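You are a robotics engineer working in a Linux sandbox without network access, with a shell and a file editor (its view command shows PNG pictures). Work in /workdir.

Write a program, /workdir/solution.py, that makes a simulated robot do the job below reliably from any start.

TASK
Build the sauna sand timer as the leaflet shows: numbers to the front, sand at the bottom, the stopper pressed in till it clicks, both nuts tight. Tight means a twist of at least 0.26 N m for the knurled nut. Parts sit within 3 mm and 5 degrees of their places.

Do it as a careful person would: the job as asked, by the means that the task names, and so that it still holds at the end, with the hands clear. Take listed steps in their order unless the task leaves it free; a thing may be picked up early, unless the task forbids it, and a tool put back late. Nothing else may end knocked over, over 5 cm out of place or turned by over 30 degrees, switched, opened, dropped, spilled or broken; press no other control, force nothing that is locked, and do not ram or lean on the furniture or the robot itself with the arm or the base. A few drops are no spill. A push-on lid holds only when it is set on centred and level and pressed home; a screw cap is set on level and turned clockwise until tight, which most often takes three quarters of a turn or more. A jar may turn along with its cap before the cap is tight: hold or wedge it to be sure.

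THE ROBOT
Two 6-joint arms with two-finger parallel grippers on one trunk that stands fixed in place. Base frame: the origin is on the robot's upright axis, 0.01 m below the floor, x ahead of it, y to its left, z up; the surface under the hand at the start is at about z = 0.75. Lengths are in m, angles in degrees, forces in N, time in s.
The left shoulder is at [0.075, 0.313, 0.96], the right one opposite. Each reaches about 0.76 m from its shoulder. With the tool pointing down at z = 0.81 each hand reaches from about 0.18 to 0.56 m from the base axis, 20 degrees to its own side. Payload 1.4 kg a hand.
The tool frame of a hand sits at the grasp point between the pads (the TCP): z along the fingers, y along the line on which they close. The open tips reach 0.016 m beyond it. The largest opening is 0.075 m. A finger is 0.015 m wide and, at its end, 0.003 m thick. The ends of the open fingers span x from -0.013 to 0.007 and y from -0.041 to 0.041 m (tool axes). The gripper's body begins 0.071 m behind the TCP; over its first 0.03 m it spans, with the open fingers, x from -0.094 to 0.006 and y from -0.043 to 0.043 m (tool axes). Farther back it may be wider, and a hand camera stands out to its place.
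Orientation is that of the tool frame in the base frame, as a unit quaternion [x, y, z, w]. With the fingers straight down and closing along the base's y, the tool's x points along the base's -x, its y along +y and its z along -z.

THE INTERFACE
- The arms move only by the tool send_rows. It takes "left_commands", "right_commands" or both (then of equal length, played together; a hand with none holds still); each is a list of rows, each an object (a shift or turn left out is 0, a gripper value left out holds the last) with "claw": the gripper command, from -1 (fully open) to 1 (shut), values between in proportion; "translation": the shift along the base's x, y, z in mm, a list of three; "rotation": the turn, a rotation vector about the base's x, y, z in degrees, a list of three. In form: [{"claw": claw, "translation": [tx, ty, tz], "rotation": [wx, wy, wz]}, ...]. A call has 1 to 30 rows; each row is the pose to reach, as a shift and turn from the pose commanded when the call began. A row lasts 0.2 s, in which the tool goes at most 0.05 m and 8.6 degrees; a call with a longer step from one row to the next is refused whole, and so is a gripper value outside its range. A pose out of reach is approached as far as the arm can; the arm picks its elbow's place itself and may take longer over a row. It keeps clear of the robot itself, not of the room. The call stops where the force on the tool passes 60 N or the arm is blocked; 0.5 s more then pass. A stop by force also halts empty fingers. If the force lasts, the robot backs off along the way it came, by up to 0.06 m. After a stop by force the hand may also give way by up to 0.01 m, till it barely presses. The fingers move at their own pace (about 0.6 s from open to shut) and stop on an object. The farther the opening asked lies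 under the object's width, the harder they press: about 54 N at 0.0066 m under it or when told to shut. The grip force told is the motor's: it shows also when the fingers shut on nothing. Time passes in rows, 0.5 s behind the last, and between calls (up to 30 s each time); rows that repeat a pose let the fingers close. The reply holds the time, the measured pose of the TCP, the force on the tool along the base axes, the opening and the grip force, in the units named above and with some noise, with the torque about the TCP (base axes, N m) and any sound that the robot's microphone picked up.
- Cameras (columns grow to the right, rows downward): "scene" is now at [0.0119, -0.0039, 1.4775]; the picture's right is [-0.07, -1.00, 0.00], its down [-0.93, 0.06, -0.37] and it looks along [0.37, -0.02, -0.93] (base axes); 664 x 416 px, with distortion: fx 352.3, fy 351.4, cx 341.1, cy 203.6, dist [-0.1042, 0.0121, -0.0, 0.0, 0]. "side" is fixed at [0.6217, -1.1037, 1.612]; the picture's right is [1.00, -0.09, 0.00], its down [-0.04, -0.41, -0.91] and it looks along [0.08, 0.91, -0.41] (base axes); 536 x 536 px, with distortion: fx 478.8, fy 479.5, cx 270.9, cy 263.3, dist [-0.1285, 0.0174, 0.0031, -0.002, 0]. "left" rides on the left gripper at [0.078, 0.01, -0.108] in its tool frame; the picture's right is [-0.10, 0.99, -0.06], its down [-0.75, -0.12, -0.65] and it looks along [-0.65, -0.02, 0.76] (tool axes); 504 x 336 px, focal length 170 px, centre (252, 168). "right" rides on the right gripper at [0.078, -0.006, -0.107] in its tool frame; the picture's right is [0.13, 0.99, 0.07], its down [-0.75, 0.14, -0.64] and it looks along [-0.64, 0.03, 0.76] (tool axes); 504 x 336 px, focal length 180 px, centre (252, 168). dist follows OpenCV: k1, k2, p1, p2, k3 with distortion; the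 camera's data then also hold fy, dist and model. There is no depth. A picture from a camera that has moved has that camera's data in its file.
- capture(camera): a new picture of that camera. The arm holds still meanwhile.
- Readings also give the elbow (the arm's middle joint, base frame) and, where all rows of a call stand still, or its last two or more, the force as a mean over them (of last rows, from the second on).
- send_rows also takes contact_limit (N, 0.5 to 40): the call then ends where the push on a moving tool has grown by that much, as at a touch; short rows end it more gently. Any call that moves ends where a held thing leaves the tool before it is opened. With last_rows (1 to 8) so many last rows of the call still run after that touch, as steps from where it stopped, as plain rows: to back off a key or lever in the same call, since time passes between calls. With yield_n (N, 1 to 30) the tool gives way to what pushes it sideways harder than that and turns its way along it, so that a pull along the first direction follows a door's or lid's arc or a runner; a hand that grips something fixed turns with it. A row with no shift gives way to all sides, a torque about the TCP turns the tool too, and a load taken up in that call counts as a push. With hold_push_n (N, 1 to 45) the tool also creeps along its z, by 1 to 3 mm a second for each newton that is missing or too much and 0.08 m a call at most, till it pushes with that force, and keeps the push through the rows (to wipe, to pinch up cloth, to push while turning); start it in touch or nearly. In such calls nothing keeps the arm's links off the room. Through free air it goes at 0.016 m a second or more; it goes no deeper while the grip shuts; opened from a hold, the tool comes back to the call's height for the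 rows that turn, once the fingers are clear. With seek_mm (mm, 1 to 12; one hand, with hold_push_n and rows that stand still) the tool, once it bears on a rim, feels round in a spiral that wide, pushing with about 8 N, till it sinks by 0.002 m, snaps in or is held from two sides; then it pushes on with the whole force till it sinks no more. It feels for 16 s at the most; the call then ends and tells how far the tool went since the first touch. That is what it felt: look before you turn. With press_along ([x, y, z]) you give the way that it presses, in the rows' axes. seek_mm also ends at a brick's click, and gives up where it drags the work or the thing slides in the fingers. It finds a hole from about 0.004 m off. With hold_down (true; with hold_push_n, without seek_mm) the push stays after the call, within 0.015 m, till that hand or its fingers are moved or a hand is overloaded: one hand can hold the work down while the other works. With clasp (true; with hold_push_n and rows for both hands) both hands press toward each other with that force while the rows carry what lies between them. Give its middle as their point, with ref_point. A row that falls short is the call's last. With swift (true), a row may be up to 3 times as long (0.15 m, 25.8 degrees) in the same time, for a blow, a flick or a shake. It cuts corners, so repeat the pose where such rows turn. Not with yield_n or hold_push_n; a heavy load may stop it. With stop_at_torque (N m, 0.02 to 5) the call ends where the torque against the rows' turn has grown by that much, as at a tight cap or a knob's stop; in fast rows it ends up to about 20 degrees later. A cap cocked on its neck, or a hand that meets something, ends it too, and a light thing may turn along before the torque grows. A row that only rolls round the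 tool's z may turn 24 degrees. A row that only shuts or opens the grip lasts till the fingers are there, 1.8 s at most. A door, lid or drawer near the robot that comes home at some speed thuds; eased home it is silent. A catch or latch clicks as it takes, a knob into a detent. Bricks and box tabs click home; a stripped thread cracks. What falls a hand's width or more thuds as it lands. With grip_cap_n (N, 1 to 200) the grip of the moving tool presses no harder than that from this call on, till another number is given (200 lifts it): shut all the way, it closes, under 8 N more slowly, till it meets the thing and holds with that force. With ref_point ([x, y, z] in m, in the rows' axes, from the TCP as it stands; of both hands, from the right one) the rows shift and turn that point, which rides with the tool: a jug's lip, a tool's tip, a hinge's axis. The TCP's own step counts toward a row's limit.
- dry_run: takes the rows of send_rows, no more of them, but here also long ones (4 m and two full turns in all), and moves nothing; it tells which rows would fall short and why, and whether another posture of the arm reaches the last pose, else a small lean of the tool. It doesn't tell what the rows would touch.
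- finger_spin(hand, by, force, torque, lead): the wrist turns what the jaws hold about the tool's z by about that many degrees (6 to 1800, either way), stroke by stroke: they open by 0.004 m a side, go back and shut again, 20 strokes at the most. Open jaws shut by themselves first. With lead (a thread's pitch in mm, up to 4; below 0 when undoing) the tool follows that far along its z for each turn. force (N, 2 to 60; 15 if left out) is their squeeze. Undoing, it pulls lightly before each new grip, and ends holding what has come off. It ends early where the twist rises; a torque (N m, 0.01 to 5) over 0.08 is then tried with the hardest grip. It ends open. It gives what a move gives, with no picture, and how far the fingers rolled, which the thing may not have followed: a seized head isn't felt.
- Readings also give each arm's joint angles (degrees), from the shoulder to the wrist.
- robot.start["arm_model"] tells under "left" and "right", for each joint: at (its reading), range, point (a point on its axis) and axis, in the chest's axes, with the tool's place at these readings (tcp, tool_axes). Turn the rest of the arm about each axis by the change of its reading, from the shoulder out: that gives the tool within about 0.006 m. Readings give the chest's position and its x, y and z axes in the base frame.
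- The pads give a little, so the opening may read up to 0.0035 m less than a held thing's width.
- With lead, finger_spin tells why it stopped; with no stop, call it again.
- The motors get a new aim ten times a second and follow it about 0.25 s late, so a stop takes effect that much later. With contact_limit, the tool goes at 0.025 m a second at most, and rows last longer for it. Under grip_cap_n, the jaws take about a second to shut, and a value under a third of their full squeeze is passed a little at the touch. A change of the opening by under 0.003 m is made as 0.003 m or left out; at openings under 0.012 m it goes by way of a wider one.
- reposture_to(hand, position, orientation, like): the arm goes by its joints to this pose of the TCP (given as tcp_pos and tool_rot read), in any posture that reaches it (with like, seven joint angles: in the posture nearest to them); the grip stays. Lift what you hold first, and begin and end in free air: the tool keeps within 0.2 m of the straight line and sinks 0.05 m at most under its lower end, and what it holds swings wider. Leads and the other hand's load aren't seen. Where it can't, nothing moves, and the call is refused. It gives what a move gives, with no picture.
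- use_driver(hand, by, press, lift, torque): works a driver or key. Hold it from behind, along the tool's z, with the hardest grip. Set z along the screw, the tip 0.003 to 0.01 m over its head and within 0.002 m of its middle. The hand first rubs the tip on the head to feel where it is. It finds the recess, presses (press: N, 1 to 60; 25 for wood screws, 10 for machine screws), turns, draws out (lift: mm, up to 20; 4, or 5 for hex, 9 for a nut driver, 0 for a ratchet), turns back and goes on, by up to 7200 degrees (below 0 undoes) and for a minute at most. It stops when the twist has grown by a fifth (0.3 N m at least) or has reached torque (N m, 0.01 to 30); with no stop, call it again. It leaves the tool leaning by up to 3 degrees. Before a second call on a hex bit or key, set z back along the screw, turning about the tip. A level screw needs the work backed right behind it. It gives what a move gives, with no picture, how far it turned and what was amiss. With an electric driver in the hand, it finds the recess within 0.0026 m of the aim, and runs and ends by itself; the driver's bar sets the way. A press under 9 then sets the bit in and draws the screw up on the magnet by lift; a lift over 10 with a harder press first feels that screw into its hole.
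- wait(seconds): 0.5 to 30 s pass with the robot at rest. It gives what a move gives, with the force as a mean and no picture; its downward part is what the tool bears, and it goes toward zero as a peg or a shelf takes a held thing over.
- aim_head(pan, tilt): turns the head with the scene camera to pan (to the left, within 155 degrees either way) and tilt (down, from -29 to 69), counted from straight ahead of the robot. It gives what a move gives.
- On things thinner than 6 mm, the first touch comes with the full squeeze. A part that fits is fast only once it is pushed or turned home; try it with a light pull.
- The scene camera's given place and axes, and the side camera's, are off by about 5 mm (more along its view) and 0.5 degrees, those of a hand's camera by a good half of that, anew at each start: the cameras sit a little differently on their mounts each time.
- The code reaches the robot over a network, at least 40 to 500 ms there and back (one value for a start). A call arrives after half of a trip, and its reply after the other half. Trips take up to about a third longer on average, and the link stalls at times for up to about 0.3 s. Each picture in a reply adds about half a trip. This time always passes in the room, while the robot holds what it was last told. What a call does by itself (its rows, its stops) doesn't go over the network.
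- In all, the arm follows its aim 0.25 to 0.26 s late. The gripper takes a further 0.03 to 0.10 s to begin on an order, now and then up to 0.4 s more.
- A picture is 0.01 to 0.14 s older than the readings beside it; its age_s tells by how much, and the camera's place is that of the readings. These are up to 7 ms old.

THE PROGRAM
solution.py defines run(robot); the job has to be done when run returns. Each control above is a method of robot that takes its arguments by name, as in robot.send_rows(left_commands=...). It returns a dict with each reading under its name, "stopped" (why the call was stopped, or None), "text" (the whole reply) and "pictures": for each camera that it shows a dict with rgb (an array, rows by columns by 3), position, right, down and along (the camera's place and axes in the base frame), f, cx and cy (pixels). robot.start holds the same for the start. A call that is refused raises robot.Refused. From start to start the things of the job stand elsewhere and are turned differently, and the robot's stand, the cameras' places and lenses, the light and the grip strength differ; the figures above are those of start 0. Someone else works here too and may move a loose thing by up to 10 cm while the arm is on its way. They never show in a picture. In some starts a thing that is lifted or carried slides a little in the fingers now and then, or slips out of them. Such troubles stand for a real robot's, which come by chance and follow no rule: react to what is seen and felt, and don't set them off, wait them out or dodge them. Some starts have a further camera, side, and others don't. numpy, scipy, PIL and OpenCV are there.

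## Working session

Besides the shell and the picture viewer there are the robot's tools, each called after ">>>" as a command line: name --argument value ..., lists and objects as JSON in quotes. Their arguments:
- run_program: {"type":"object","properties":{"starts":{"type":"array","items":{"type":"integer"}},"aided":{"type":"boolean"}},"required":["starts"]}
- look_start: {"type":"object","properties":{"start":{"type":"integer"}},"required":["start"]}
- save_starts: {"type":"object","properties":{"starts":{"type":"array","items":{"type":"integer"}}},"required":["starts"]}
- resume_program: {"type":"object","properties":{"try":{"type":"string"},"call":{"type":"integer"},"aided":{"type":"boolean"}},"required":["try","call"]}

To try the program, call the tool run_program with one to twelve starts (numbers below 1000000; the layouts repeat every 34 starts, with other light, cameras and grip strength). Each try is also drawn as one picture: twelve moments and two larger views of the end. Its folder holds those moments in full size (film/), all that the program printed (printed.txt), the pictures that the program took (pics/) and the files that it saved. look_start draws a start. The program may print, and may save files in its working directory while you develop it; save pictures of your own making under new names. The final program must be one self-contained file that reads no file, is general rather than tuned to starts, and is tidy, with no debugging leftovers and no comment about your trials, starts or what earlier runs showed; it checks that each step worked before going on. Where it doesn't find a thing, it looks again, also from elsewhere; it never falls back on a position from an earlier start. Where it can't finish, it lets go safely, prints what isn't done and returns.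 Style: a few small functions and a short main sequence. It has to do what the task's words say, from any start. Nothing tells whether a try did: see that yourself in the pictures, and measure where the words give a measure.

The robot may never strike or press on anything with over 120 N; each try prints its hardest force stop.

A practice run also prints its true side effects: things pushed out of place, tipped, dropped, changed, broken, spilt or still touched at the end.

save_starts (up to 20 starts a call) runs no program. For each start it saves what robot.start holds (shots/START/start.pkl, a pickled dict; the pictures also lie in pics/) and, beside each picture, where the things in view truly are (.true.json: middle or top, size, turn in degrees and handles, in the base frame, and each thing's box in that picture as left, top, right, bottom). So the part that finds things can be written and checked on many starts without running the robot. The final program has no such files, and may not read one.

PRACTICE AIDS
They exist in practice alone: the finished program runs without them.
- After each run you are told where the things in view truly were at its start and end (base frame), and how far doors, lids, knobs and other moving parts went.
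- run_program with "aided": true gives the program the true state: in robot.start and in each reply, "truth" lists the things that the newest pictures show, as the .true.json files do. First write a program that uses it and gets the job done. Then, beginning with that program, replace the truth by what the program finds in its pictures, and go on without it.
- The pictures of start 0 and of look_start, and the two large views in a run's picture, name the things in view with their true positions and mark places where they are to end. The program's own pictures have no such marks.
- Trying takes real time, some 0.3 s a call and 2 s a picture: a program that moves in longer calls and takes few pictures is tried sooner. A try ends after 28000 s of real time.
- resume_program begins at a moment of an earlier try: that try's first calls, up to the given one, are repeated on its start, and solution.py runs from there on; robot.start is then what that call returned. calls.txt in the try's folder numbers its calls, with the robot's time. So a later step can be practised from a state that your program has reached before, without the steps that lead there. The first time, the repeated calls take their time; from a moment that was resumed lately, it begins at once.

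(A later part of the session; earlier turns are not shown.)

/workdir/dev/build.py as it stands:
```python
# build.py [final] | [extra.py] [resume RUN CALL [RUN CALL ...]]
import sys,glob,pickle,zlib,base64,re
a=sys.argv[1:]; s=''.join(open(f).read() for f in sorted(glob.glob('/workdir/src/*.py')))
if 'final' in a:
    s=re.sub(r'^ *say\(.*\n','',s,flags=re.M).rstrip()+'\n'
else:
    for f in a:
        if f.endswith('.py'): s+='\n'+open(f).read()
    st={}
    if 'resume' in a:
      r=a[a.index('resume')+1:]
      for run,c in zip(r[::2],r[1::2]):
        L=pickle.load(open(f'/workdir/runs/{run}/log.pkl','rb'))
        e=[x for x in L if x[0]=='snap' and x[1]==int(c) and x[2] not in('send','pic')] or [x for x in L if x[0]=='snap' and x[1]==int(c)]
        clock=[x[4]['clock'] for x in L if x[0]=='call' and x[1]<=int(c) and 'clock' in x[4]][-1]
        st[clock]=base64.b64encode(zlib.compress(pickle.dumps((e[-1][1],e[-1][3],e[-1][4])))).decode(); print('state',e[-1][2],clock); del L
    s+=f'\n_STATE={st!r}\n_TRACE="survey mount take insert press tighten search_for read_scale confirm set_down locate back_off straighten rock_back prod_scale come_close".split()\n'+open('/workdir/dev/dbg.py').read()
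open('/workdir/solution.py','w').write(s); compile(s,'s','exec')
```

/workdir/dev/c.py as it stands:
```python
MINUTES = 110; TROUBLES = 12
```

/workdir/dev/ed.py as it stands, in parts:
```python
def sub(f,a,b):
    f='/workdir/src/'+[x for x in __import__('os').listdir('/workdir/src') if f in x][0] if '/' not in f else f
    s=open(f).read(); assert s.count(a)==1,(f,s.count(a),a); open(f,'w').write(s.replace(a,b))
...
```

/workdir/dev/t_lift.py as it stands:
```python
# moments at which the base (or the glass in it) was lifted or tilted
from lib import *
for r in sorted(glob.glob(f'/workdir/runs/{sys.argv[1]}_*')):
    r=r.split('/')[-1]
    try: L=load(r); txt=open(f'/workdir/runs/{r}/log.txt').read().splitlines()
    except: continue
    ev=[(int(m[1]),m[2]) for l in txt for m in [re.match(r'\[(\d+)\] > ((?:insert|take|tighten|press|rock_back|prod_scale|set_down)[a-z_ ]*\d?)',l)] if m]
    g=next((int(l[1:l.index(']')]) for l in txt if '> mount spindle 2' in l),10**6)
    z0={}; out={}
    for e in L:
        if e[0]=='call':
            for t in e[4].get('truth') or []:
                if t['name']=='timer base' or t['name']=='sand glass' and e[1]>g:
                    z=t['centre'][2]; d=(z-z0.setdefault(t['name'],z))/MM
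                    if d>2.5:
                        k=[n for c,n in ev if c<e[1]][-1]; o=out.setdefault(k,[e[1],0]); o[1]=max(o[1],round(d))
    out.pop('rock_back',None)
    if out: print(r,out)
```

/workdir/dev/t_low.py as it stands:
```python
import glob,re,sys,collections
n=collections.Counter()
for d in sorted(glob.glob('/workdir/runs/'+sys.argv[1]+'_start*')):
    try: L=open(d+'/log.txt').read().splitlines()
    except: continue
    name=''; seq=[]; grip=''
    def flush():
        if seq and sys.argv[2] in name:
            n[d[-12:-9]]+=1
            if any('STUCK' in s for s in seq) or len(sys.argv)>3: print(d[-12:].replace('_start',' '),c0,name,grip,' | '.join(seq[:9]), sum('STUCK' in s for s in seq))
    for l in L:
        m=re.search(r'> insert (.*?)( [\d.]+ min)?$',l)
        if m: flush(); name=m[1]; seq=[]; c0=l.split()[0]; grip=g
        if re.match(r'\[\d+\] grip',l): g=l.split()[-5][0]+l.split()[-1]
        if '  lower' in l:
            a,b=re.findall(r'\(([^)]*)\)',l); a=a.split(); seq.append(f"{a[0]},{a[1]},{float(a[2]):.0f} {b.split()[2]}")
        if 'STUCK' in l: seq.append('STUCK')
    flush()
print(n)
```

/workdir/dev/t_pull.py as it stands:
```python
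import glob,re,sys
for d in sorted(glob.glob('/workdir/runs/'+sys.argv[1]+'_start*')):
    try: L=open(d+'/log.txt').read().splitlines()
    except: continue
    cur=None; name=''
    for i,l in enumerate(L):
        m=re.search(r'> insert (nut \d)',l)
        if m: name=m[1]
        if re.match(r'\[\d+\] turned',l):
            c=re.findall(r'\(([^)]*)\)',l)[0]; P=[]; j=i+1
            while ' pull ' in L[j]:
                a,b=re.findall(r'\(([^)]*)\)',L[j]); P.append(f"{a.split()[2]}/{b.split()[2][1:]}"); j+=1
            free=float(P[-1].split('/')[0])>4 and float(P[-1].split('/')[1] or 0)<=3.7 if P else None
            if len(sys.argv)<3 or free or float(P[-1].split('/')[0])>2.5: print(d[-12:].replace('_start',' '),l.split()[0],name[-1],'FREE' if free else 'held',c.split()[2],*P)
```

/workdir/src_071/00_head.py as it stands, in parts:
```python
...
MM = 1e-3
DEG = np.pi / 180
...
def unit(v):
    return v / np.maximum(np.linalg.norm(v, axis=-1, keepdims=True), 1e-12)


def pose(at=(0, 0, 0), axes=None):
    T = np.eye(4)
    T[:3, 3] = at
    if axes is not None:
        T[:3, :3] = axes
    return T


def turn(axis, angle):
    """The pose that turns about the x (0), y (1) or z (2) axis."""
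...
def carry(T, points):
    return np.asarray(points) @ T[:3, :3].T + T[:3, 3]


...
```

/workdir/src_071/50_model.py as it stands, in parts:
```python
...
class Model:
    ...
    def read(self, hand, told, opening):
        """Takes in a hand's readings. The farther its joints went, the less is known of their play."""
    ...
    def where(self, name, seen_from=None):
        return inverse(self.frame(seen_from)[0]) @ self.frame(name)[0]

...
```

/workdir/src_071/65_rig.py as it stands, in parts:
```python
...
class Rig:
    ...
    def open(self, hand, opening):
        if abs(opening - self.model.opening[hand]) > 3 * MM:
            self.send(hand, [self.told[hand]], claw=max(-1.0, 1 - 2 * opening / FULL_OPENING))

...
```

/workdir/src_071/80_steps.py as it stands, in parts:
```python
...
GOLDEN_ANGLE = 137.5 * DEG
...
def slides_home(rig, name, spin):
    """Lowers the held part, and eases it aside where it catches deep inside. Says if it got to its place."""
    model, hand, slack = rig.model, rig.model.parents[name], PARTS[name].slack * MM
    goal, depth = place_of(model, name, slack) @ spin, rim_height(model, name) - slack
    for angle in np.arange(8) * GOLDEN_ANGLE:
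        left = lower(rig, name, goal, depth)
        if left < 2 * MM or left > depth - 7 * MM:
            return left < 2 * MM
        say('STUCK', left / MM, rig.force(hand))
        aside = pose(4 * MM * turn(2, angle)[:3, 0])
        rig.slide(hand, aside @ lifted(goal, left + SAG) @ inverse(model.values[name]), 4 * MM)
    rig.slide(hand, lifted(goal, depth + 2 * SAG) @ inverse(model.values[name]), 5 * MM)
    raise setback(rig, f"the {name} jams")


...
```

```bash
cd /workdir/dev; export OMP_NUM_THREADS=1 OPENBLAS_NUM_THREADS=1; python t_low.py '071' spindle | cut -c1-250; python t_pull.py 071 | awk '{print $NF}' | tr '\n' ' '; echo; python t_lift.py 071; for r in 276 278 281; do grep " wind \|wound" ../runs/071_start$r/log.txt | awk '{if($2=="wound") print "=> " $4, $5, "fr", $6; else printf "%s ", $3}'; echo; done
```

```text
071 256 [256] spindle 2 l50.0 0.4,0.1,112 -0.1 | 0.5,-0.4,109 0.1 | 2.1,-0.9,108 5.2 | STUCK | 1.4,-0.6,113 0.8 | 1.7,-0.8,114 0.5 | 1.9,-1.0,111 0.8 | 1.9,-0.9,108 0.4 | 4.8,-1.9,109 5.0 4
071 272 [165] spindle 2 l50.0 0.0,-0.6,117 1.0 | 0.1,-0.6,114 0.4 | 0.8,-1.1,112 3.7 | 1.1,-1.0,112 5.6 | STUCK | 1.1,-1.1,117 0.3 | 1.4,-0.8,117 1.1 | 1.4,-0.7,114 0.7 | 1.5,-0.7,112 4.1 7
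071 273 [232] spindle 1 r50.0 0.3,0.6,117 0.4 | -0.5,0.2,111 0.1 | 0.4,0.2,110 1.2 | 1.2,0.5,110 3.6 | STUCK | 0.6,0.4,118 0.8 | 0.9,0.5,117 0.3 | 1.0,0.6,115 0.5 | 1.2,0.2,110 -0.4 3
071 274 [258] spindle 2 l50.0 4.3,0.8,121 2.6 | -0.6,0.9,116 1.7 | -0.5,0.6,113 0.4 | -0.5,0.7,110 0.5 | 1.2,0.5,108 3.5 | STUCK | 0.3,-0.3,112 0.6 | 0.5,-0.1,111 0.1 | 1.2,-0.2,108 1.9 5
071 277 [242] spindle 1 r42.0 -0.8,-0.6,115 -0.3 | 0.8,0.2,112 0.3 | 0.9,0.2,109 3.6 | 4.0,0.9,110 3.7 | STUCK | 1.2,-0.1,114 -1.1 | 1.2,-0.1,114 0.5 | 1.4,-0.0,112 0.4 | 1.4,-0.1,110 1.6 5
071 278 [299] spindle 1 r50.0 0.4,0.2,111 0.2 | 0.4,0.2,108 0.4 | 0.6,0.3,105 -0.3 | 3.1,1.1,105 1.2 | STUCK | 1.0,0.5,112 -0.2 | 0.9,0.7,112 0.4 | 1.0,0.8,109 0.1 | 1.0,0.7,105 0.7 6
071 279 [200] spindle 1 r50.0 -0.3,-0.3,113 1.3 | -0.5,-0.5,109 0.7 | 0.7,-0.1,107 1.0 | 3.4,0.5,107 3.1 | STUCK | 0.9,-0.5,113 0.9 | 1.0,-0.5,113 0.0 | 1.2,-0.5,111 0.4 | 1.5,-0.5,108 1.6 2
071 280 [137] spindle 1 l50.0 0.6,-1.0,115 0.4 | 0.6,-1.0,112 0.3 | 1.1,-1.5,109 4.2 | 1.6,-1.9,109 6.6 | STUCK | 0.6,-1.8,115 0.1 | 1.1,-2.0,114 0.9 | 0.9,-1.8,112 -0.1 | 1.1,-1.9,109 1.5 4
071 280 [203] spindle 2 l50.0 1.0,-0.5,115 1.6 | 0.7,-0.4,110 0.6 | 1.0,-0.7,108 3.6 | STUCK | 1.0,-1.0,113 -0.5 | 1.1,-1.0,113 0.0 | 1.2,-1.2,110 0.8 | 1.3,-1.1,108 3.2 | STUCK 2
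071 281 [242] spindle 2 l50.0 1.2,0.2,115 0.6 | 0.9,0.0,112 0.0 | 0.7,-0.1,108 0.8 | 1.2,-0.3,107 4.6 | STUCK | 1.3,-0.2,114 -0.7 | 1.4,-0.3,114 0.5 | 1.2,-0.2,110 -0.4 | 1.4,-0.2,107 0.2 2
071 283 [292] spindle 2 l50.0 0.5,-0.1,119 1.3 | 0.3,-0.0,113 1.0 | -0.1,0.2,108 0.1 | 0.4,-0.4,108 3.1 | STUCK | 0.3,-0.5,113 0.7 | 0.3,-0.5,112 0.6 | 0.2,-0.9,110 0.4 | 0.3,-0.6,108 3.0 2
Counter({'071': 33})
1.1/5.1 2.4/3.7 2.5/2.9 1.8/4.6 2.1/5.3 2.7/4.3 2.9/4.6 0.6/2.8 1.6/2.8 2.1/4.8 1.6/4.8 3.1/4.0 1.7/4.3 1.7/3.7 2.0/4.1 1.9/4.0 1.0/4.2 1.9/3.2 2.5/3.8 3.1/4.0 1.8/3.7 1.3/3.4 1.5/3.0 2.8/3.1 
0.21 0.16 0.09 0.15 0.3 0.2 0.25 0.31 0.44 => False 0.37 fr 0.05
0.31 0.16 0.22 0.11 0.13 0.3 0.29 0.31 0.29 => False 0.3 fr 0.05
0.48 0.2 0.22 0.12 0.17 0.14 0.25 0.32 0.22 => True 0.34 fr 0.05
0.14 0.15 0.22 0.24 0.47 0.29 => True 0.38 fr 0.05

0.32 0.36 0.39 0.38 => True 0.39 fr 0.05
0.24 0.24 0.1 0.16 0.1 0.36 0.22 0.27 0.31 => False 0.29 fr 0.08
0.33 0.26 0.25 0.24 0.11 0.17 0.23 0.39 0.28 => True 0.33 fr 0.08

0.27 0.16 0.22 0.28 0.25 0.25 0.25 0.29 0.39 => False 0.34 fr 0.05
0.4 0.2 0.13 0.08 0.28 0.33 0.28 0.29 0.39 => True 0.34 fr 0.05
0.23 0.27 0.33 0.39 0.47 => True 0.43 fr 0.05
```

```bash
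cd /workdir/dev; cat > t_low2.py <<'E'
import glob,re,sys
for d in sorted(glob.glob('/workdir/runs/'+sys.argv[1]+'_start*')):
    txt=open(d+'/log.txt').read()
    for part in txt.split('> insert spindle')[1:]:
        part=re.split(r'! insert|placed',part)[0]
        if 'STUCK' not in part: continue
        h=float(re.findall(r'STUCK ([\d.]+)',part)[0]); out=[]
        for seg in part.split('STUCK'):
            P=[tuple(map(float,a.split()+b.split())) for a,b in re.findall(r'  lower \(([^)]*)\) \S+ \(([^)]*)\)',seg)]
            pre=[p for p in P if p[2]>h+1][-1:]; post=[p for p in P if p[2]<=h+1][:1]
            out.append('>'.join(f"{p[0]},{p[1]}" for p in pre+post))
        print(d[-3:],' | '.join(out), 'end',P[-1][:2])
E
python t_low2.py 071
```

```text
256 0.4,0.1>0.5,-0.4 | 1.9,-1.0>1.9,-0.9 | -0.2,0.1 | 1.4,-1.0>1.4,-1.1 | 0.4,-0.4>0.9,-0.4 end (2.9, -0.7)
272 0.1,-0.6>0.8,-1.1 | 1.4,-0.7>1.5,-0.7 | -0.3,0.0>-0.2,0.2 | 1.1,-0.6>1.4,-0.7 | 1.4,0.1>1.4,0.3 | 0.9,0.3 | 1.8,-0.7>1.9,-0.7 | 0.1,0.0 end (2.4, -0.1)
273 -0.5,0.2>0.4,0.2 | 1.0,0.6>1.2,0.2 | 1.3,0.4 | 0.2,-0.6 end (1.5, 0.0)
274 -0.5,0.7>1.2,0.5 | 7.4,0.3>1.2,-0.2 | -0.8,0.5>-0.8,0.7 | 0.3,-0.8>0.5,-0.8 | 0.6,0.9>1.4,0.9 | -0.8,0.9>-0.7,0.9 end (0.5, 0.0)
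277 0.8,0.2>0.9,0.2 | 1.4,-0.0>1.4,-0.1 | 1.2,0.2 | 1.3,-0.3 | 1.6,-0.0>1.3,0.1 | 0.0,-0.5 end (1.1, -0.0)
278 0.4,0.2>0.6,0.3 | 1.0,0.8>1.0,0.7 | 0.8,0.4 | -1.3,-0.6 | 1.0,0.6>1.0,0.6 | -0.6,-0.8 | 0.9,0.0 end (2.3, 0.5)
279 -0.5,-0.5>0.7,-0.1 | 1.2,-0.5>1.5,-0.5 | -0.4,-0.3 end (1.4, 0.4)
280 0.6,-1.0>1.1,-1.5 | 0.9,-1.8>1.1,-1.9 | 0.4,-1.0 | 1.7,-1.9>1.9,-2.2 | 0.7,-0.7>0.9,-0.8 end (2.3, -0.6)
280 0.7,-0.4>1.0,-0.7 | 1.2,-1.2>1.3,-1.1 | 0.1,0.1 end (1.0, 0.1)
281 0.9,0.0>0.7,-0.1 | 1.2,-0.2>1.4,-0.2 | 0.2,0.5 end (2.6, 0.3)
283 0.3,-0.0>-0.1,0.2 | 0.2,-0.9>0.3,-0.6 | -0.7,0.2 end (2.9, -0.8)
```

```bash
cd /workdir/dev; cat > /tmp/e5.py <<'E'
from ed import *
sub('steps','''    """Lowers the held part, and eases it aside where it catches deep inside. Says if it got to its place."""''','''    """Lowers the held part, and says if it got to its place.

    Where it catches deep inside, it is eased aside, most often against the way in which the hand skids.
    """''')
sub('steps','for angle in np.arange(8) * GOLDEN_ANGLE:','for angle in np.array([0, 50, -50, 180, 0, 100, -100, 20, 0]) * DEG:')
sub('steps','''        aside = pose(4 * MM * turn(2, angle)[:3, 0])
''','''        aside = pose(carry(turn(2, angle), 4 * MM * unit((goal - model.where(name))[:3, 3] * (1, 1, 0))))
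''')
E
PYTHONPATH=. python /tmp/e5.py; sed -n '/^def unit/,/^def /p;/^def carry/,/^def /p' ../src/00_head.py; python build.py c.py; cp -r ../src ../src_072
```

```text
def unit(v):
    return v / np.maximum(np.linalg.norm(v, axis=-1, keepdims=True), 1e-12)


def pose(at=(0, 0, 0), axes=None):
def carry(T, points):
    return np.asarray(points) @ T[:3, :3].T + T[:3, 3]


def lifted(T, height):
```

>>> run_program --starts '[285,286,287,288,289,290,291,292,293,294,295,296]' --aided true

```text
start 285: the program ran to its end; ended at 1618 s after 775 calls; force stops 0; side effects: none; picture: runs/072_start285/film.png
truly, at the start (base frame, m): minute scale middle [0.419, 0.431, 0.812], turned 105.0 degrees; sand glass middle [0.445, 0.327, 0.817], turned 48.0 degrees; spindle middle [0.291, 0.361, 0.807], turned 111.0 degrees; spindle middle [0.303, 0.314, 0.807], turned -12.0 degrees; timer crossbar middle [0.564, -0.065, 0.773], turned -31.0 degrees; timer washer middle [0.465, -0.101, 0.769], turned -88.0 degrees; timer washer middle [0.482, -0.165, 0.769], turned 105.0 degrees; rubber stopper middle [0.411, -0.029, 0.77], turned 50.0 degrees; knurled nut middle [0.388, -0.098, 0.768], turned 83.0 degrees; knurled nut middle [0.392, -0.211, 0.768], turned -77.0 degrees; timer base middle [0.438, 0.134, 0.83], turned -75.0 degrees; sand timer kit board middle [0.406, 0.126, 0.768], turned -75.0 degrees; timer leaflet middle [0.696, 0.172, 0.88], turned -76.0 degrees
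truly, at the end (base frame, m): minute scale middle [0.457, 0.139, 0.818], turned -76.0 degrees; sand glass middle [0.434, 0.133, 0.823], turned 61.0 degrees; spindle middle [0.422, 0.186, 0.827], turned 33.0 degrees; spindle middle [0.448, 0.081, 0.827], turned -100.0 degrees; timer crossbar middle [0.435, 0.134, 0.882], turned -76.0 degrees; timer washer middle [0.448, 0.081, 0.891], turned -61.0 degrees; timer washer middle [0.421, 0.186, 0.891], turned 151.0 degrees; rubber stopper middle [0.435, 0.134, 0.893], turned 63.0 degrees; knurled nut middle [0.448, 0.081, 0.902], turned -85.0 degrees; knurled nut middle [0.421, 0.187, 0.902], turned 158.0 degrees
Washer 1: stopped in row 9 (left hand): the held thing left the tool; the commanded pose is now the measured one.
Nut 1 is tight, with a twist of 0.59 N m.
Nut 2 is tight, with a twist of 0.41 N m.
The sand timer is built.

start 286: the program ran to its end; ended at 2044 s after 968 calls; force stops 0; side effects: none; picture: runs/072_start286/film.png
truly, at the start (base frame, m): minute scale middle [0.56, 0.23, 0.799], turned 97.0 degrees; sand glass middle [0.572, 0.127, 0.803], turned 10.0 degrees; spindle middle [0.447, 0.191, 0.794], turned 175.0 degrees; spindle middle [0.459, 0.108, 0.794], turned 69.0 degrees; timer crossbar middle [0.628, -0.262, 0.761], turned 68.0 degrees; timer washer middle [0.537, -0.285, 0.757], turned 92.0 degrees; timer washer middle [0.543, -0.349, 0.757], turned 84.0 degrees; rubber stopper middle [0.471, -0.162, 0.758], turned -17.0 degrees; knurled nut middle [0.464, -0.277, 0.755], turned 69.0 degrees; knurled nut middle [0.46, -0.369, 0.755], turned -79.0 degrees; sand timer kit board middle [0.509, -0.06, 0.755], turned -83.0 degrees; timer base middle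 [0.54, -0.056, 0.816], turned -83.0 degrees
truly, at the end (base frame, m): minute scale middle [0.558, -0.054, 0.804], turned -84.0 degrees; sand glass middle [0.536, -0.056, 0.809], turned -8.0 degrees; spindle middle [0.532, -0.005, 0.813], turned 152.0 degrees; spindle middle [0.543, -0.11, 0.813], turned 49.0 degrees; timer crossbar middle [0.538, -0.057, 0.866], turned 96.0 degrees; timer washer middle [0.543, -0.109, 0.875], turned 106.0 degrees; timer washer middle [0.532, -0.005, 0.875], turned 134.0 degrees; rubber stopper middle [0.538, -0.057, 0.876], turned -4.0 degrees; knurled nut middle [0.543, -0.109, 0.885], turned -116.0 degrees; knurled nut middle [0.531, -0.005, 0.885], turned 122.0 degrees
Nut 1 is tight, with a twist of 0.57 N m.
Nut 2 is tight, with a twist of 0.46 N m.
The sand timer is built.

start 287: the program ran to its end; ended at 1991 s after 923 calls; force stops 0; side effects: none; picture: runs/072_start287/film.png
truly, at the start (base frame, m): minute scale middle [0.476, 0.395, 0.8], turned 98.0 degrees; sand glass middle [0.489, 0.292, 0.805], turned -171.0 degrees; spindle middle [0.336, 0.387, 0.795], turned 5.0 degrees; spindle middle [0.339, 0.259, 0.795], turned 177.0 degrees; timer crossbar middle [0.56, -0.116, 0.762], turned 131.0 degrees; timer washer middle [0.459, -0.122, 0.758], turned -82.0 degrees; timer washer middle [0.467, -0.187, 0.758], turned -110.0 degrees; rubber stopper middle [0.427, -0.063, 0.759], turned -12.0 degrees; knurled nut middle [0.396, -0.143, 0.757], turned 31.0 degrees; knurled nut middle [0.405, -0.198, 0.757], turned 126.0 degrees
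truly, at the end (base frame, m): minute scale middle [0.477, 0.11, 0.806], turned -82.0 degrees; sand glass middle [0.457, 0.107, 0.81], turned -170.0 degrees; spindle middle [0.45, 0.159, 0.814], turned -56.0 degrees; spindle middle [0.464, 0.054, 0.814], turned 163.0 degrees; timer crossbar middle [0.457, 0.106, 0.868], turned 97.0 degrees; timer washer middle [0.464, 0.054, 0.877], turned -68.0 degrees; timer washer middle [0.45, 0.159, 0.877], turned -68.0 degrees; rubber stopper middle [0.457, 0.106, 0.878], turned -20.0 degrees; knurled nut middle [0.45, 0.159, 0.887], turned -50.0 degrees; knurled nut middle [0.464, 0.054, 0.887], turned 53.0 degrees
Nut 1 is tight, with a twist of 0.39 N m.
Nut 2 is tight, with a twist of 0.60 N m.
Scale: the scale can't be seen in its slot.
The sand timer is built.

start 288: the program ran to its end; ended at 1667 s after 825 calls; force stops 0; side effects: none; picture: runs/072_start288/film.png
truly, at the start (base frame, m): minute scale middle [0.579, 0.16, 0.798], turned 77.0 degrees; sand glass middle [0.552, 0.054, 0.803], turned -47.0 degrees; spindle middle [0.458, 0.165, 0.793], turned 65.0 degrees; spindle middle [0.421, 0.11, 0.793], turned 15.0 degrees; timer crossbar middle [0.452, -0.375, 0.758], turned 50.0 degrees; timer washer middle [0.368, -0.338, 0.754], turned 63.0 degrees; timer washer middle [0.351, -0.406, 0.754], turned 85.0 degrees; rubber stopper middle [0.33, -0.218, 0.755], turned -19.0 degrees; knurled nut middle [0.265, -0.314, 0.752], turned -122.0 degrees; knurled nut middle [0.325, -0.35, 0.752], turned -100.0 degrees; timer base middle [0.454, -0.116, 0.816], turned -103.0 degrees; sand timer kit board middle [0.422, -0.108, 0.752], turned -103.0 degrees; timer leaflet middle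 [0.715, -0.264, 0.864], turned -104.0 degrees
truly, at the end (base frame, m): minute scale middle [0.472, -0.119, 0.804], turned -104.0 degrees; sand glass middle [0.451, -0.114, 0.809], turned -49.0 degrees; spindle middle [0.464, -0.061, 0.813], turned 50.0 degrees; spindle middle [0.437, -0.168, 0.813], turned -17.0 degrees; timer crossbar middle [0.451, -0.114, 0.869], turned 76.0 degrees; timer washer middle [0.438, -0.168, 0.878], turned 100.0 degrees; timer washer middle [0.464, -0.061, 0.878], turned 139.0 degrees; rubber stopper middle [0.451, -0.114, 0.88], turned -19.0 degrees; knurled nut middle [0.464, -0.06, 0.889], turned -65.0 degrees; knurled nut middle [0.437, -0.168, 0.889], turned -125.0 degrees
Nut 1 is tight, with a twist of 0.45 N m.
Nut 2 is tight, with a twist of 0.45 N m.
The sand timer is built.

start 289: the program ran to its end; ended at 1858 s after 950 calls; force stops 0; side effects: none; picture: runs/072_start289/film.png
truly, at the start (base frame, m): minute scale middle [0.654, 0.212, 0.794], turned 76.0 degrees; sand glass middle [0.628, 0.113, 0.799], turned 76.0 degrees; spindle middle [0.524, 0.252, 0.79], turned -174.0 degrees; spindle middle [0.487, 0.151, 0.79], turned -74.0 degrees; timer crossbar middle [0.539, -0.271, 0.757], turned 109.0 degrees; timer washer middle [0.45, -0.255, 0.753], turned -97.0 degrees; timer washer middle [0.434, -0.317, 0.753], turned 82.0 degrees; rubber stopper middle [0.422, -0.123, 0.754], turned 171.0 degrees; knurled nut middle [0.396, -0.234, 0.751], turned 96.0 degrees; knurled nut middle [0.338, -0.281, 0.751], turned 10.0 degrees; timer base middle [0.534, -0.046, 0.811], turned -104.0 degrees; sand timer kit board middle [0.504, -0.038, 0.752], turned -104.0 degrees
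truly, at the end (base frame, m): minute scale middle [0.551, -0.05, 0.8], turned -105.0 degrees; sand glass middle [0.531, -0.046, 0.804], turned 82.0 degrees; spindle middle [0.544, 0.005, 0.808], turned 155.0 degrees; spindle middle [0.518, -0.095, 0.808], turned -122.0 degrees; timer crossbar middle [0.531, -0.045, 0.861], turned -105.0 degrees; timer washer middle [0.518, -0.095, 0.87], turned -77.0 degrees; timer washer middle [0.544, 0.005, 0.87], turned 117.0 degrees; rubber stopper middle [0.531, -0.045, 0.871], turned 173.0 degrees; knurled nut middle [0.544, 0.005, 0.88], turned 152.0 degrees; knurled nut middle [0.518, -0.095, 0.88], turned 57.0 degrees
Nut 1 is tight, with a twist of 0.42 N m.
Nut 2 is tight, with a twist of 0.37 N m.
The sand timer is built.

start 290: the program ran to its end; ended at 1656 s after 838 calls; force stops 0; side effects: none; picture: runs/072_start290/film.png
truly, at the start (base frame, m): minute scale middle [0.558, 0.274, 0.803], turned 89.0 degrees; sand glass middle [0.535, 0.189, 0.81], turned -129.0 degrees; spindle middle [0.402, 0.317, 0.8], turned 43.0 degrees; spindle middle [0.383, 0.198, 0.8], turned 46.0 degrees; timer crossbar middle [0.526, -0.243, 0.767], turned 105.0 degrees; timer washer middle [0.433, -0.214, 0.763], turned 105.0 degrees; timer washer middle [0.431, -0.278, 0.763], turned 83.0 degrees; rubber stopper middle [0.386, -0.069, 0.764], turned 158.0 degrees; knurled nut middle [0.367, -0.188, 0.762], turned 0.0 degrees; knurled nut middle [0.331, -0.283, 0.762], turned -178.0 degrees; sand timer kit board middle [0.443, 0.013, 0.762], turned -92.0 degrees; timer base middle [0.474, 0.012, 0.822], turned -92.0 degrees
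truly, at the end (base frame, m): minute scale middle [0.493, 0.011, 0.811], turned -93.0 degrees; sand glass middle [0.472, 0.012, 0.815], turned -127.0 degrees; spindle middle [0.474, 0.065, 0.819], turned -3.0 degrees; spindle middle [0.469, -0.041, 0.819], turned 37.0 degrees; timer crossbar middle [0.472, 0.013, 0.873], turned -93.0 degrees; timer washer middle [0.469, -0.041, 0.882], turned 121.0 degrees; timer washer middle [0.474, 0.065, 0.882], turned 133.0 degrees; rubber stopper middle [0.472, 0.013, 0.883], turned -151.0 degrees; knurled nut middle [0.474, 0.065, 0.892], turned 151.0 degrees; knurled nut middle [0.469, -0.041, 0.892], turned -23.0 degrees
Nut 1 is tight, with a twist of 0.46 N m.
Nut 2 is tight, with a twist of 0.62 N m.
The sand timer is built.

start 291: the program ran to its end; ended at 2138 s after 850 calls; force stops 0; side effects: none; picture: runs/072_start291/film.png
truly, at the start (base frame, m): minute scale middle [0.565, 0.389, 0.798], turned 88.0 degrees; sand glass middle [0.545, 0.298, 0.805], turned 86.0 degrees; spindle middle [0.426, 0.394, 0.795], turned -68.0 degrees; spindle middle [0.393, 0.276, 0.795], turned -39.0 degrees; timer crossbar middle [0.557, -0.135, 0.761], turned 93.0 degrees; timer washer middle [0.451, -0.123, 0.756], turned -113.0 degrees; timer washer middle [0.451, -0.192, 0.756], turned -77.0 degrees; rubber stopper middle [0.431, -0.02, 0.758], turned 18.0 degrees; knurled nut middle [0.37, -0.113, 0.755], turned -7.0 degrees; knurled nut middle [0.359, -0.192, 0.755], turned -38.0 degrees; sand timer kit board middle [0.454, 0.112, 0.755], turned -91.0 degrees; timer base middle [0.487, 0.112, 0.818], turned -91.0 degrees
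truly, at the end (base frame, m): minute scale middle [0.506, 0.112, 0.806], turned -91.0 degrees; sand glass middle [0.483, 0.112, 0.811], turned 86.0 degrees; spindle middle [0.485, 0.167, 0.815], turned -98.0 degrees; spindle middle [0.482, 0.057, 0.815], turned -66.0 degrees; timer crossbar middle [0.484, 0.112, 0.871], turned 88.0 degrees; timer washer middle [0.485, 0.167, 0.88], turned -54.0 degrees; rubber stopper middle [0.484, 0.112, 0.882], turned 42.0 degrees; knurled nut middle [0.483, 0.057, 0.891], turned -132.0 degrees; knurled nut middle [0.485, 0.167, 0.891], turned -105.0 degrees
Nut 1 is tight, with a twist of 0.44 N m.
Nut 2 is tight, with a twist of 0.41 N m.
The sand timer is built.

start 292: the program ran to its end; ended at 2033 s after 838 calls; force stops 0; side effects: none; picture: runs/072_start292/film.png
truly, at the start (base frame, m): minute scale middle [0.521, 0.353, 0.809], turned 88.0 degrees; sand glass middle [0.517, 0.245, 0.813], turned 139.0 degrees; spindle middle [0.37, 0.34, 0.804], turned -134.0 degrees; spindle middle [0.367, 0.225, 0.804], turned -123.0 degrees; timer crossbar middle [0.507, -0.206, 0.769], turned -60.0 degrees; timer washer middle [0.418, -0.177, 0.764], turned 97.0 degrees; timer washer middle [0.415, -0.246, 0.764], turned 103.0 degrees; rubber stopper middle [0.407, -0.052, 0.766], turned 106.0 degrees; knurled nut middle [0.362, -0.17, 0.763], turned -152.0 degrees; knurled nut middle [0.337, -0.22, 0.763], turned 33.0 degrees; timer base middle [0.456, 0.059, 0.826], turned -92.0 degrees; sand timer kit board middle [0.423, 0.06, 0.763], turned -92.0 degrees
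truly, at the end (base frame, m): minute scale middle [0.475, 0.058, 0.814], turned -92.0 degrees; sand glass middle [0.452, 0.058, 0.819], turned 124.0 degrees; spindle middle [0.455, 0.113, 0.823], turned -175.0 degrees; spindle middle [0.452, 0.003, 0.823], turned -144.0 degrees; timer crossbar middle [0.454, 0.058, 0.879], turned 88.0 degrees; timer washer middle [0.452, 0.004, 0.888], turned 117.0 degrees; timer washer middle [0.455, 0.113, 0.888], turned 133.0 degrees; rubber stopper middle [0.454, 0.058, 0.89], turned 105.0 degrees; knurled nut middle [0.451, 0.003, 0.9], turned 172.0 degrees; knurled nut middle [0.455, 0.114, 0.9], turned 39.0 degrees
Crossbar: stopped in row 7 (right hand): the held thing left the tool; the commanded pose is now the measured one.
Nut 1 is tight, with a twist of 0.39 N m.
Nut 2 is tight, with a twist of 0.43 N m.
The sand timer is built.

start 293: the program ran to its end; ended at 1865 s after 937 calls; force stops 0; side effects: none; picture: runs/072_start293/film.png
truly, at the start (base frame, m): minute scale middle [0.612, 0.297, 0.801], turned 78.0 degrees; sand glass middle [0.589, 0.19, 0.806], turned -37.0 degrees; spindle middle [0.473, 0.338, 0.796], turned -160.0 degrees; spindle middle [0.437, 0.216, 0.796], turned -76.0 degrees; timer crossbar middle [0.494, -0.262, 0.761], turned 89.0 degrees; timer washer middle [0.414, -0.211, 0.756], turned 78.0 degrees; timer washer middle [0.4, -0.279, 0.756], turned -119.0 degrees; rubber stopper middle [0.361, -0.111, 0.757], turned 132.0 degrees; knurled nut middle [0.375, -0.155, 0.755], turned -170.0 degrees; knurled nut middle [0.339, -0.21, 0.755], turned 104.0 degrees; timer base middle [0.495, 0.016, 0.819], turned -102.0 degrees; sand timer kit board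 middle [0.463, 0.023, 0.755], turned -102.0 degrees
truly, at the end (base frame, m): minute scale middle [0.515, 0.013, 0.807], turned -102.0 degrees; sand glass middle [0.492, 0.018, 0.812], turned -43.0 degrees; spindle middle [0.505, 0.072, 0.816], turned 165.0 degrees; spindle middle [0.481, -0.037, 0.816], turned -102.0 degrees; timer crossbar middle [0.493, 0.017, 0.872], turned 78.0 degrees; timer washer middle [0.481, -0.037, 0.881], turned 97.0 degrees; timer washer middle [0.505, 0.072, 0.881], turned -93.0 degrees; rubber stopper middle [0.493, 0.017, 0.883], turned 142.0 degrees; knurled nut middle [0.481, -0.037, 0.893], turned 2.0 degrees; knurled nut middle [0.504, 0.072, 0.893], turned -17.0 degrees
Nut 1 is tight, with a twist of 0.44 N m.
Nut 2: stopped in row 16 (left hand): the held thing left the tool; the commanded pose is now the measured one.
Nut 2 is tight, with a twist of 0.42 N m.
The sand timer is built.

start 294: the program ran to its end; ended at 1824 s after 835 calls; force stops 0; side effects: none; picture: runs/072_start294/film.png
truly, at the start (base frame, m): minute scale middle [0.669, 0.215, 0.807], turned 83.0 degrees; sand glass middle [0.656, 0.106, 0.812], turned 65.0 degrees; spindle middle [0.521, 0.244, 0.802], turned 66.0 degrees; spindle middle [0.51, 0.146, 0.802], turned -67.0 degrees; timer crossbar middle [0.595, -0.316, 0.767], turned 59.0 degrees; timer washer middle [0.517, -0.308, 0.762], turned 68.0 degrees; timer washer middle [0.508, -0.381, 0.762], turned -96.0 degrees; rubber stopper middle [0.479, -0.175, 0.764], turned -176.0 degrees; knurled nut middle [0.455, -0.287, 0.761], turned -112.0 degrees; knurled nut middle [0.436, -0.361, 0.761], turned -130.0 degrees
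truly, at the end (base frame, m): minute scale middle [0.599, -0.079, 0.813], turned -97.0 degrees; sand glass middle [0.574, -0.075, 0.818], turned 22.0 degrees; spindle middle [0.582, -0.02, 0.822], turned 34.0 degrees; spindle middle [0.568, -0.131, 0.822], turned -81.0 degrees; timer crossbar middle [0.575, -0.076, 0.879], turned 83.0 degrees; timer washer middle [0.568, -0.131, 0.888], turned 84.0 degrees; timer washer middle [0.582, -0.02, 0.888], turned -54.0 degrees; rubber stopper middle [0.575, -0.076, 0.89], turned -176.0 degrees; knurled nut middle [0.567, -0.131, 0.899], turned -69.0 degrees; knurled nut middle [0.581, -0.02, 0.899], turned -73.0 degrees
Nut 1 is tight, with a twist of 0.54 N m.
Nut 2 is tight, with a twist of 0.75 N m.
The sand timer is built.

start 295: the program ran to its end; ended at 1920 s after 943 calls; force stops 0; side effects: none; picture: runs/072_start295/film.png
truly, at the start (base frame, m): minute scale middle [0.617, 0.128, 0.797], turned 68.0 degrees; sand glass middle [0.619, 0.028, 0.804], turned -35.0 degrees; spindle middle [0.509, 0.133, 0.795], turned 153.0 degrees; spindle middle [0.482, 0.069, 0.795], turned 68.0 degrees; timer crossbar middle [0.556, -0.37, 0.761], turned -146.0 degrees; timer washer middle [0.448, -0.354, 0.757], turned 97.0 degrees; timer washer middle [0.433, -0.419, 0.757], turned -86.0 degrees; rubber stopper middle [0.437, -0.234, 0.758], turned -64.0 degrees; knurled nut middle [0.348, -0.33, 0.756], turned 54.0 degrees; knurled nut middle [0.339, -0.403, 0.756], turned 62.0 degrees; sand timer kit board middle [0.497, -0.131, 0.756], turned -102.0 degrees; timer base middle [0.528, -0.137, 0.817], turned -102.0 degrees
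truly, at the end (base frame, m): minute scale middle [0.547, -0.141, 0.805], turned -103.0 degrees; sand glass middle [0.524, -0.136, 0.81], turned -54.0 degrees; spindle middle [0.537, -0.084, 0.813], turned 128.0 degrees; spindle middle [0.513, -0.188, 0.813], turned 48.0 degrees; timer crossbar middle [0.525, -0.136, 0.868], turned -103.0 degrees; timer washer middle [0.513, -0.187, 0.876], turned 110.0 degrees; timer washer middle [0.536, -0.085, 0.876], turned -48.0 degrees; rubber stopper middle [0.525, -0.136, 0.878], turned -56.0 degrees; knurled nut middle [0.536, -0.084, 0.887], turned 22.0 degrees; knurled nut middle [0.513, -0.188, 0.887], turned 78.0 degrees
Nut 1 is tight, with a twist of 0.69 N m.
Nut 2: the right hand has no clear way.
Nut 2 is tight, with a twist of 0.66 N m.
The sand timer is built.

start 296: the program ran to its end; ended at 1656 s after 846 calls; force stops 0; side effects: none; picture: runs/072_start296/film.png
truly, at the start (base frame, m): minute scale middle [0.519, 0.315, 0.799], turned 90.0 degrees; sand glass middle [0.518, 0.207, 0.804], turned -24.0 degrees; spindle middle [0.389, 0.277, 0.794], turned -160.0 degrees; spindle middle [0.36, 0.218, 0.794], turned -31.0 degrees; timer crossbar middle [0.528, -0.238, 0.758], turned 35.0 degrees; timer washer middle [0.431, -0.217, 0.755], turned 100.0 degrees; timer washer middle [0.432, -0.286, 0.755], turned -97.0 degrees; rubber stopper middle [0.372, -0.134, 0.756], turned -164.0 degrees; knurled nut middle [0.348, -0.203, 0.753], turned 97.0 degrees; knurled nut middle [0.357, -0.262, 0.753], turned -97.0 degrees; sand timer kit board middle [0.431, 0.019, 0.753], turned -90.0 degrees; timer base middle [0.463, 0.02, 0.817], turned -90.0 degrees
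truly, at the end (base frame, m): minute scale middle [0.482, 0.02, 0.805], turned -90.0 degrees; sand glass middle [0.46, 0.02, 0.81], turned -23.0 degrees; spindle middle [0.46, 0.075, 0.813], turned 161.0 degrees; spindle middle [0.46, -0.035, 0.813], turned -63.0 degrees; timer crossbar middle [0.46, 0.021, 0.869], turned 89.0 degrees; timer washer middle [0.46, -0.035, 0.879], turned 124.0 degrees; timer washer middle [0.459, 0.075, 0.879], turned -65.0 degrees; rubber stopper middle [0.46, 0.021, 0.88], turned -150.0 degrees; knurled nut middle [0.46, -0.035, 0.89], turned -97.0 degrees; knurled nut middle [0.46, 0.075, 0.89], turned -17.0 degrees
Nut 1 is tight, with a twist of 0.49 N m.
Nut 2 is tight, with a twist of 0.77 N m.
The sand timer is built.
```

```bash
cd /workdir/dev; python build.py final; awk 'length>120' ../solution.py | head; grep -n "say(" ../solution.py | head; wc -l ../solution.py; grep -n -i -E "open\(|pickle|imwrite|truth|start [0-9]|trial|debug" ../solution.py | head -20
```

```text
2385 ../solution.py
863:    step, rough, trial = model.search([picture], names), model.copy(), model.copy()
867:        trial.fit([picture], there, step=step)
868:    found, expected = np.sum([edge_lengths(trial, [picture], name) for name in ("board", "base")], 0)
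869:    return (found + 30) / (expected + 40), trial
876:    trials, loose = [fitted(model, picture, names)], model.copy()
877:    while picture.camera in HANDS and len(trials) < 3 and trials[-1][0] < 0.6:
878:        loose.loosen(picture.camera + " stray", 3 * len(trials) * STRAY)
880:        score, trial = fitted(loose, picture, names)
881:        trials.append((score - 0.06, trial))
882:    model.adopt(max(trials, key=score_of)[1])
890:    trial = model.copy()
891:    trial.unsettle(name, doubts)
892:    trial.fit(pictures, [name], step=trial.search(pictures, [name]))
893:    return trial
978:    resting, propped, trials = [], [], []
996:            trial = model.copy()
997:            trial.put(name, T, np.zeros(6), "board")
998:            trial.unsettle(name, doubts)
999:            trial.fit(pictures, [name], (1.4, 1.0, 0.7), trial.search(pictures, [name]) if anyhow else None)
1000:            if is_seen(trial, pictures, name) and is_free(trial, name, trial.values[name]):
```

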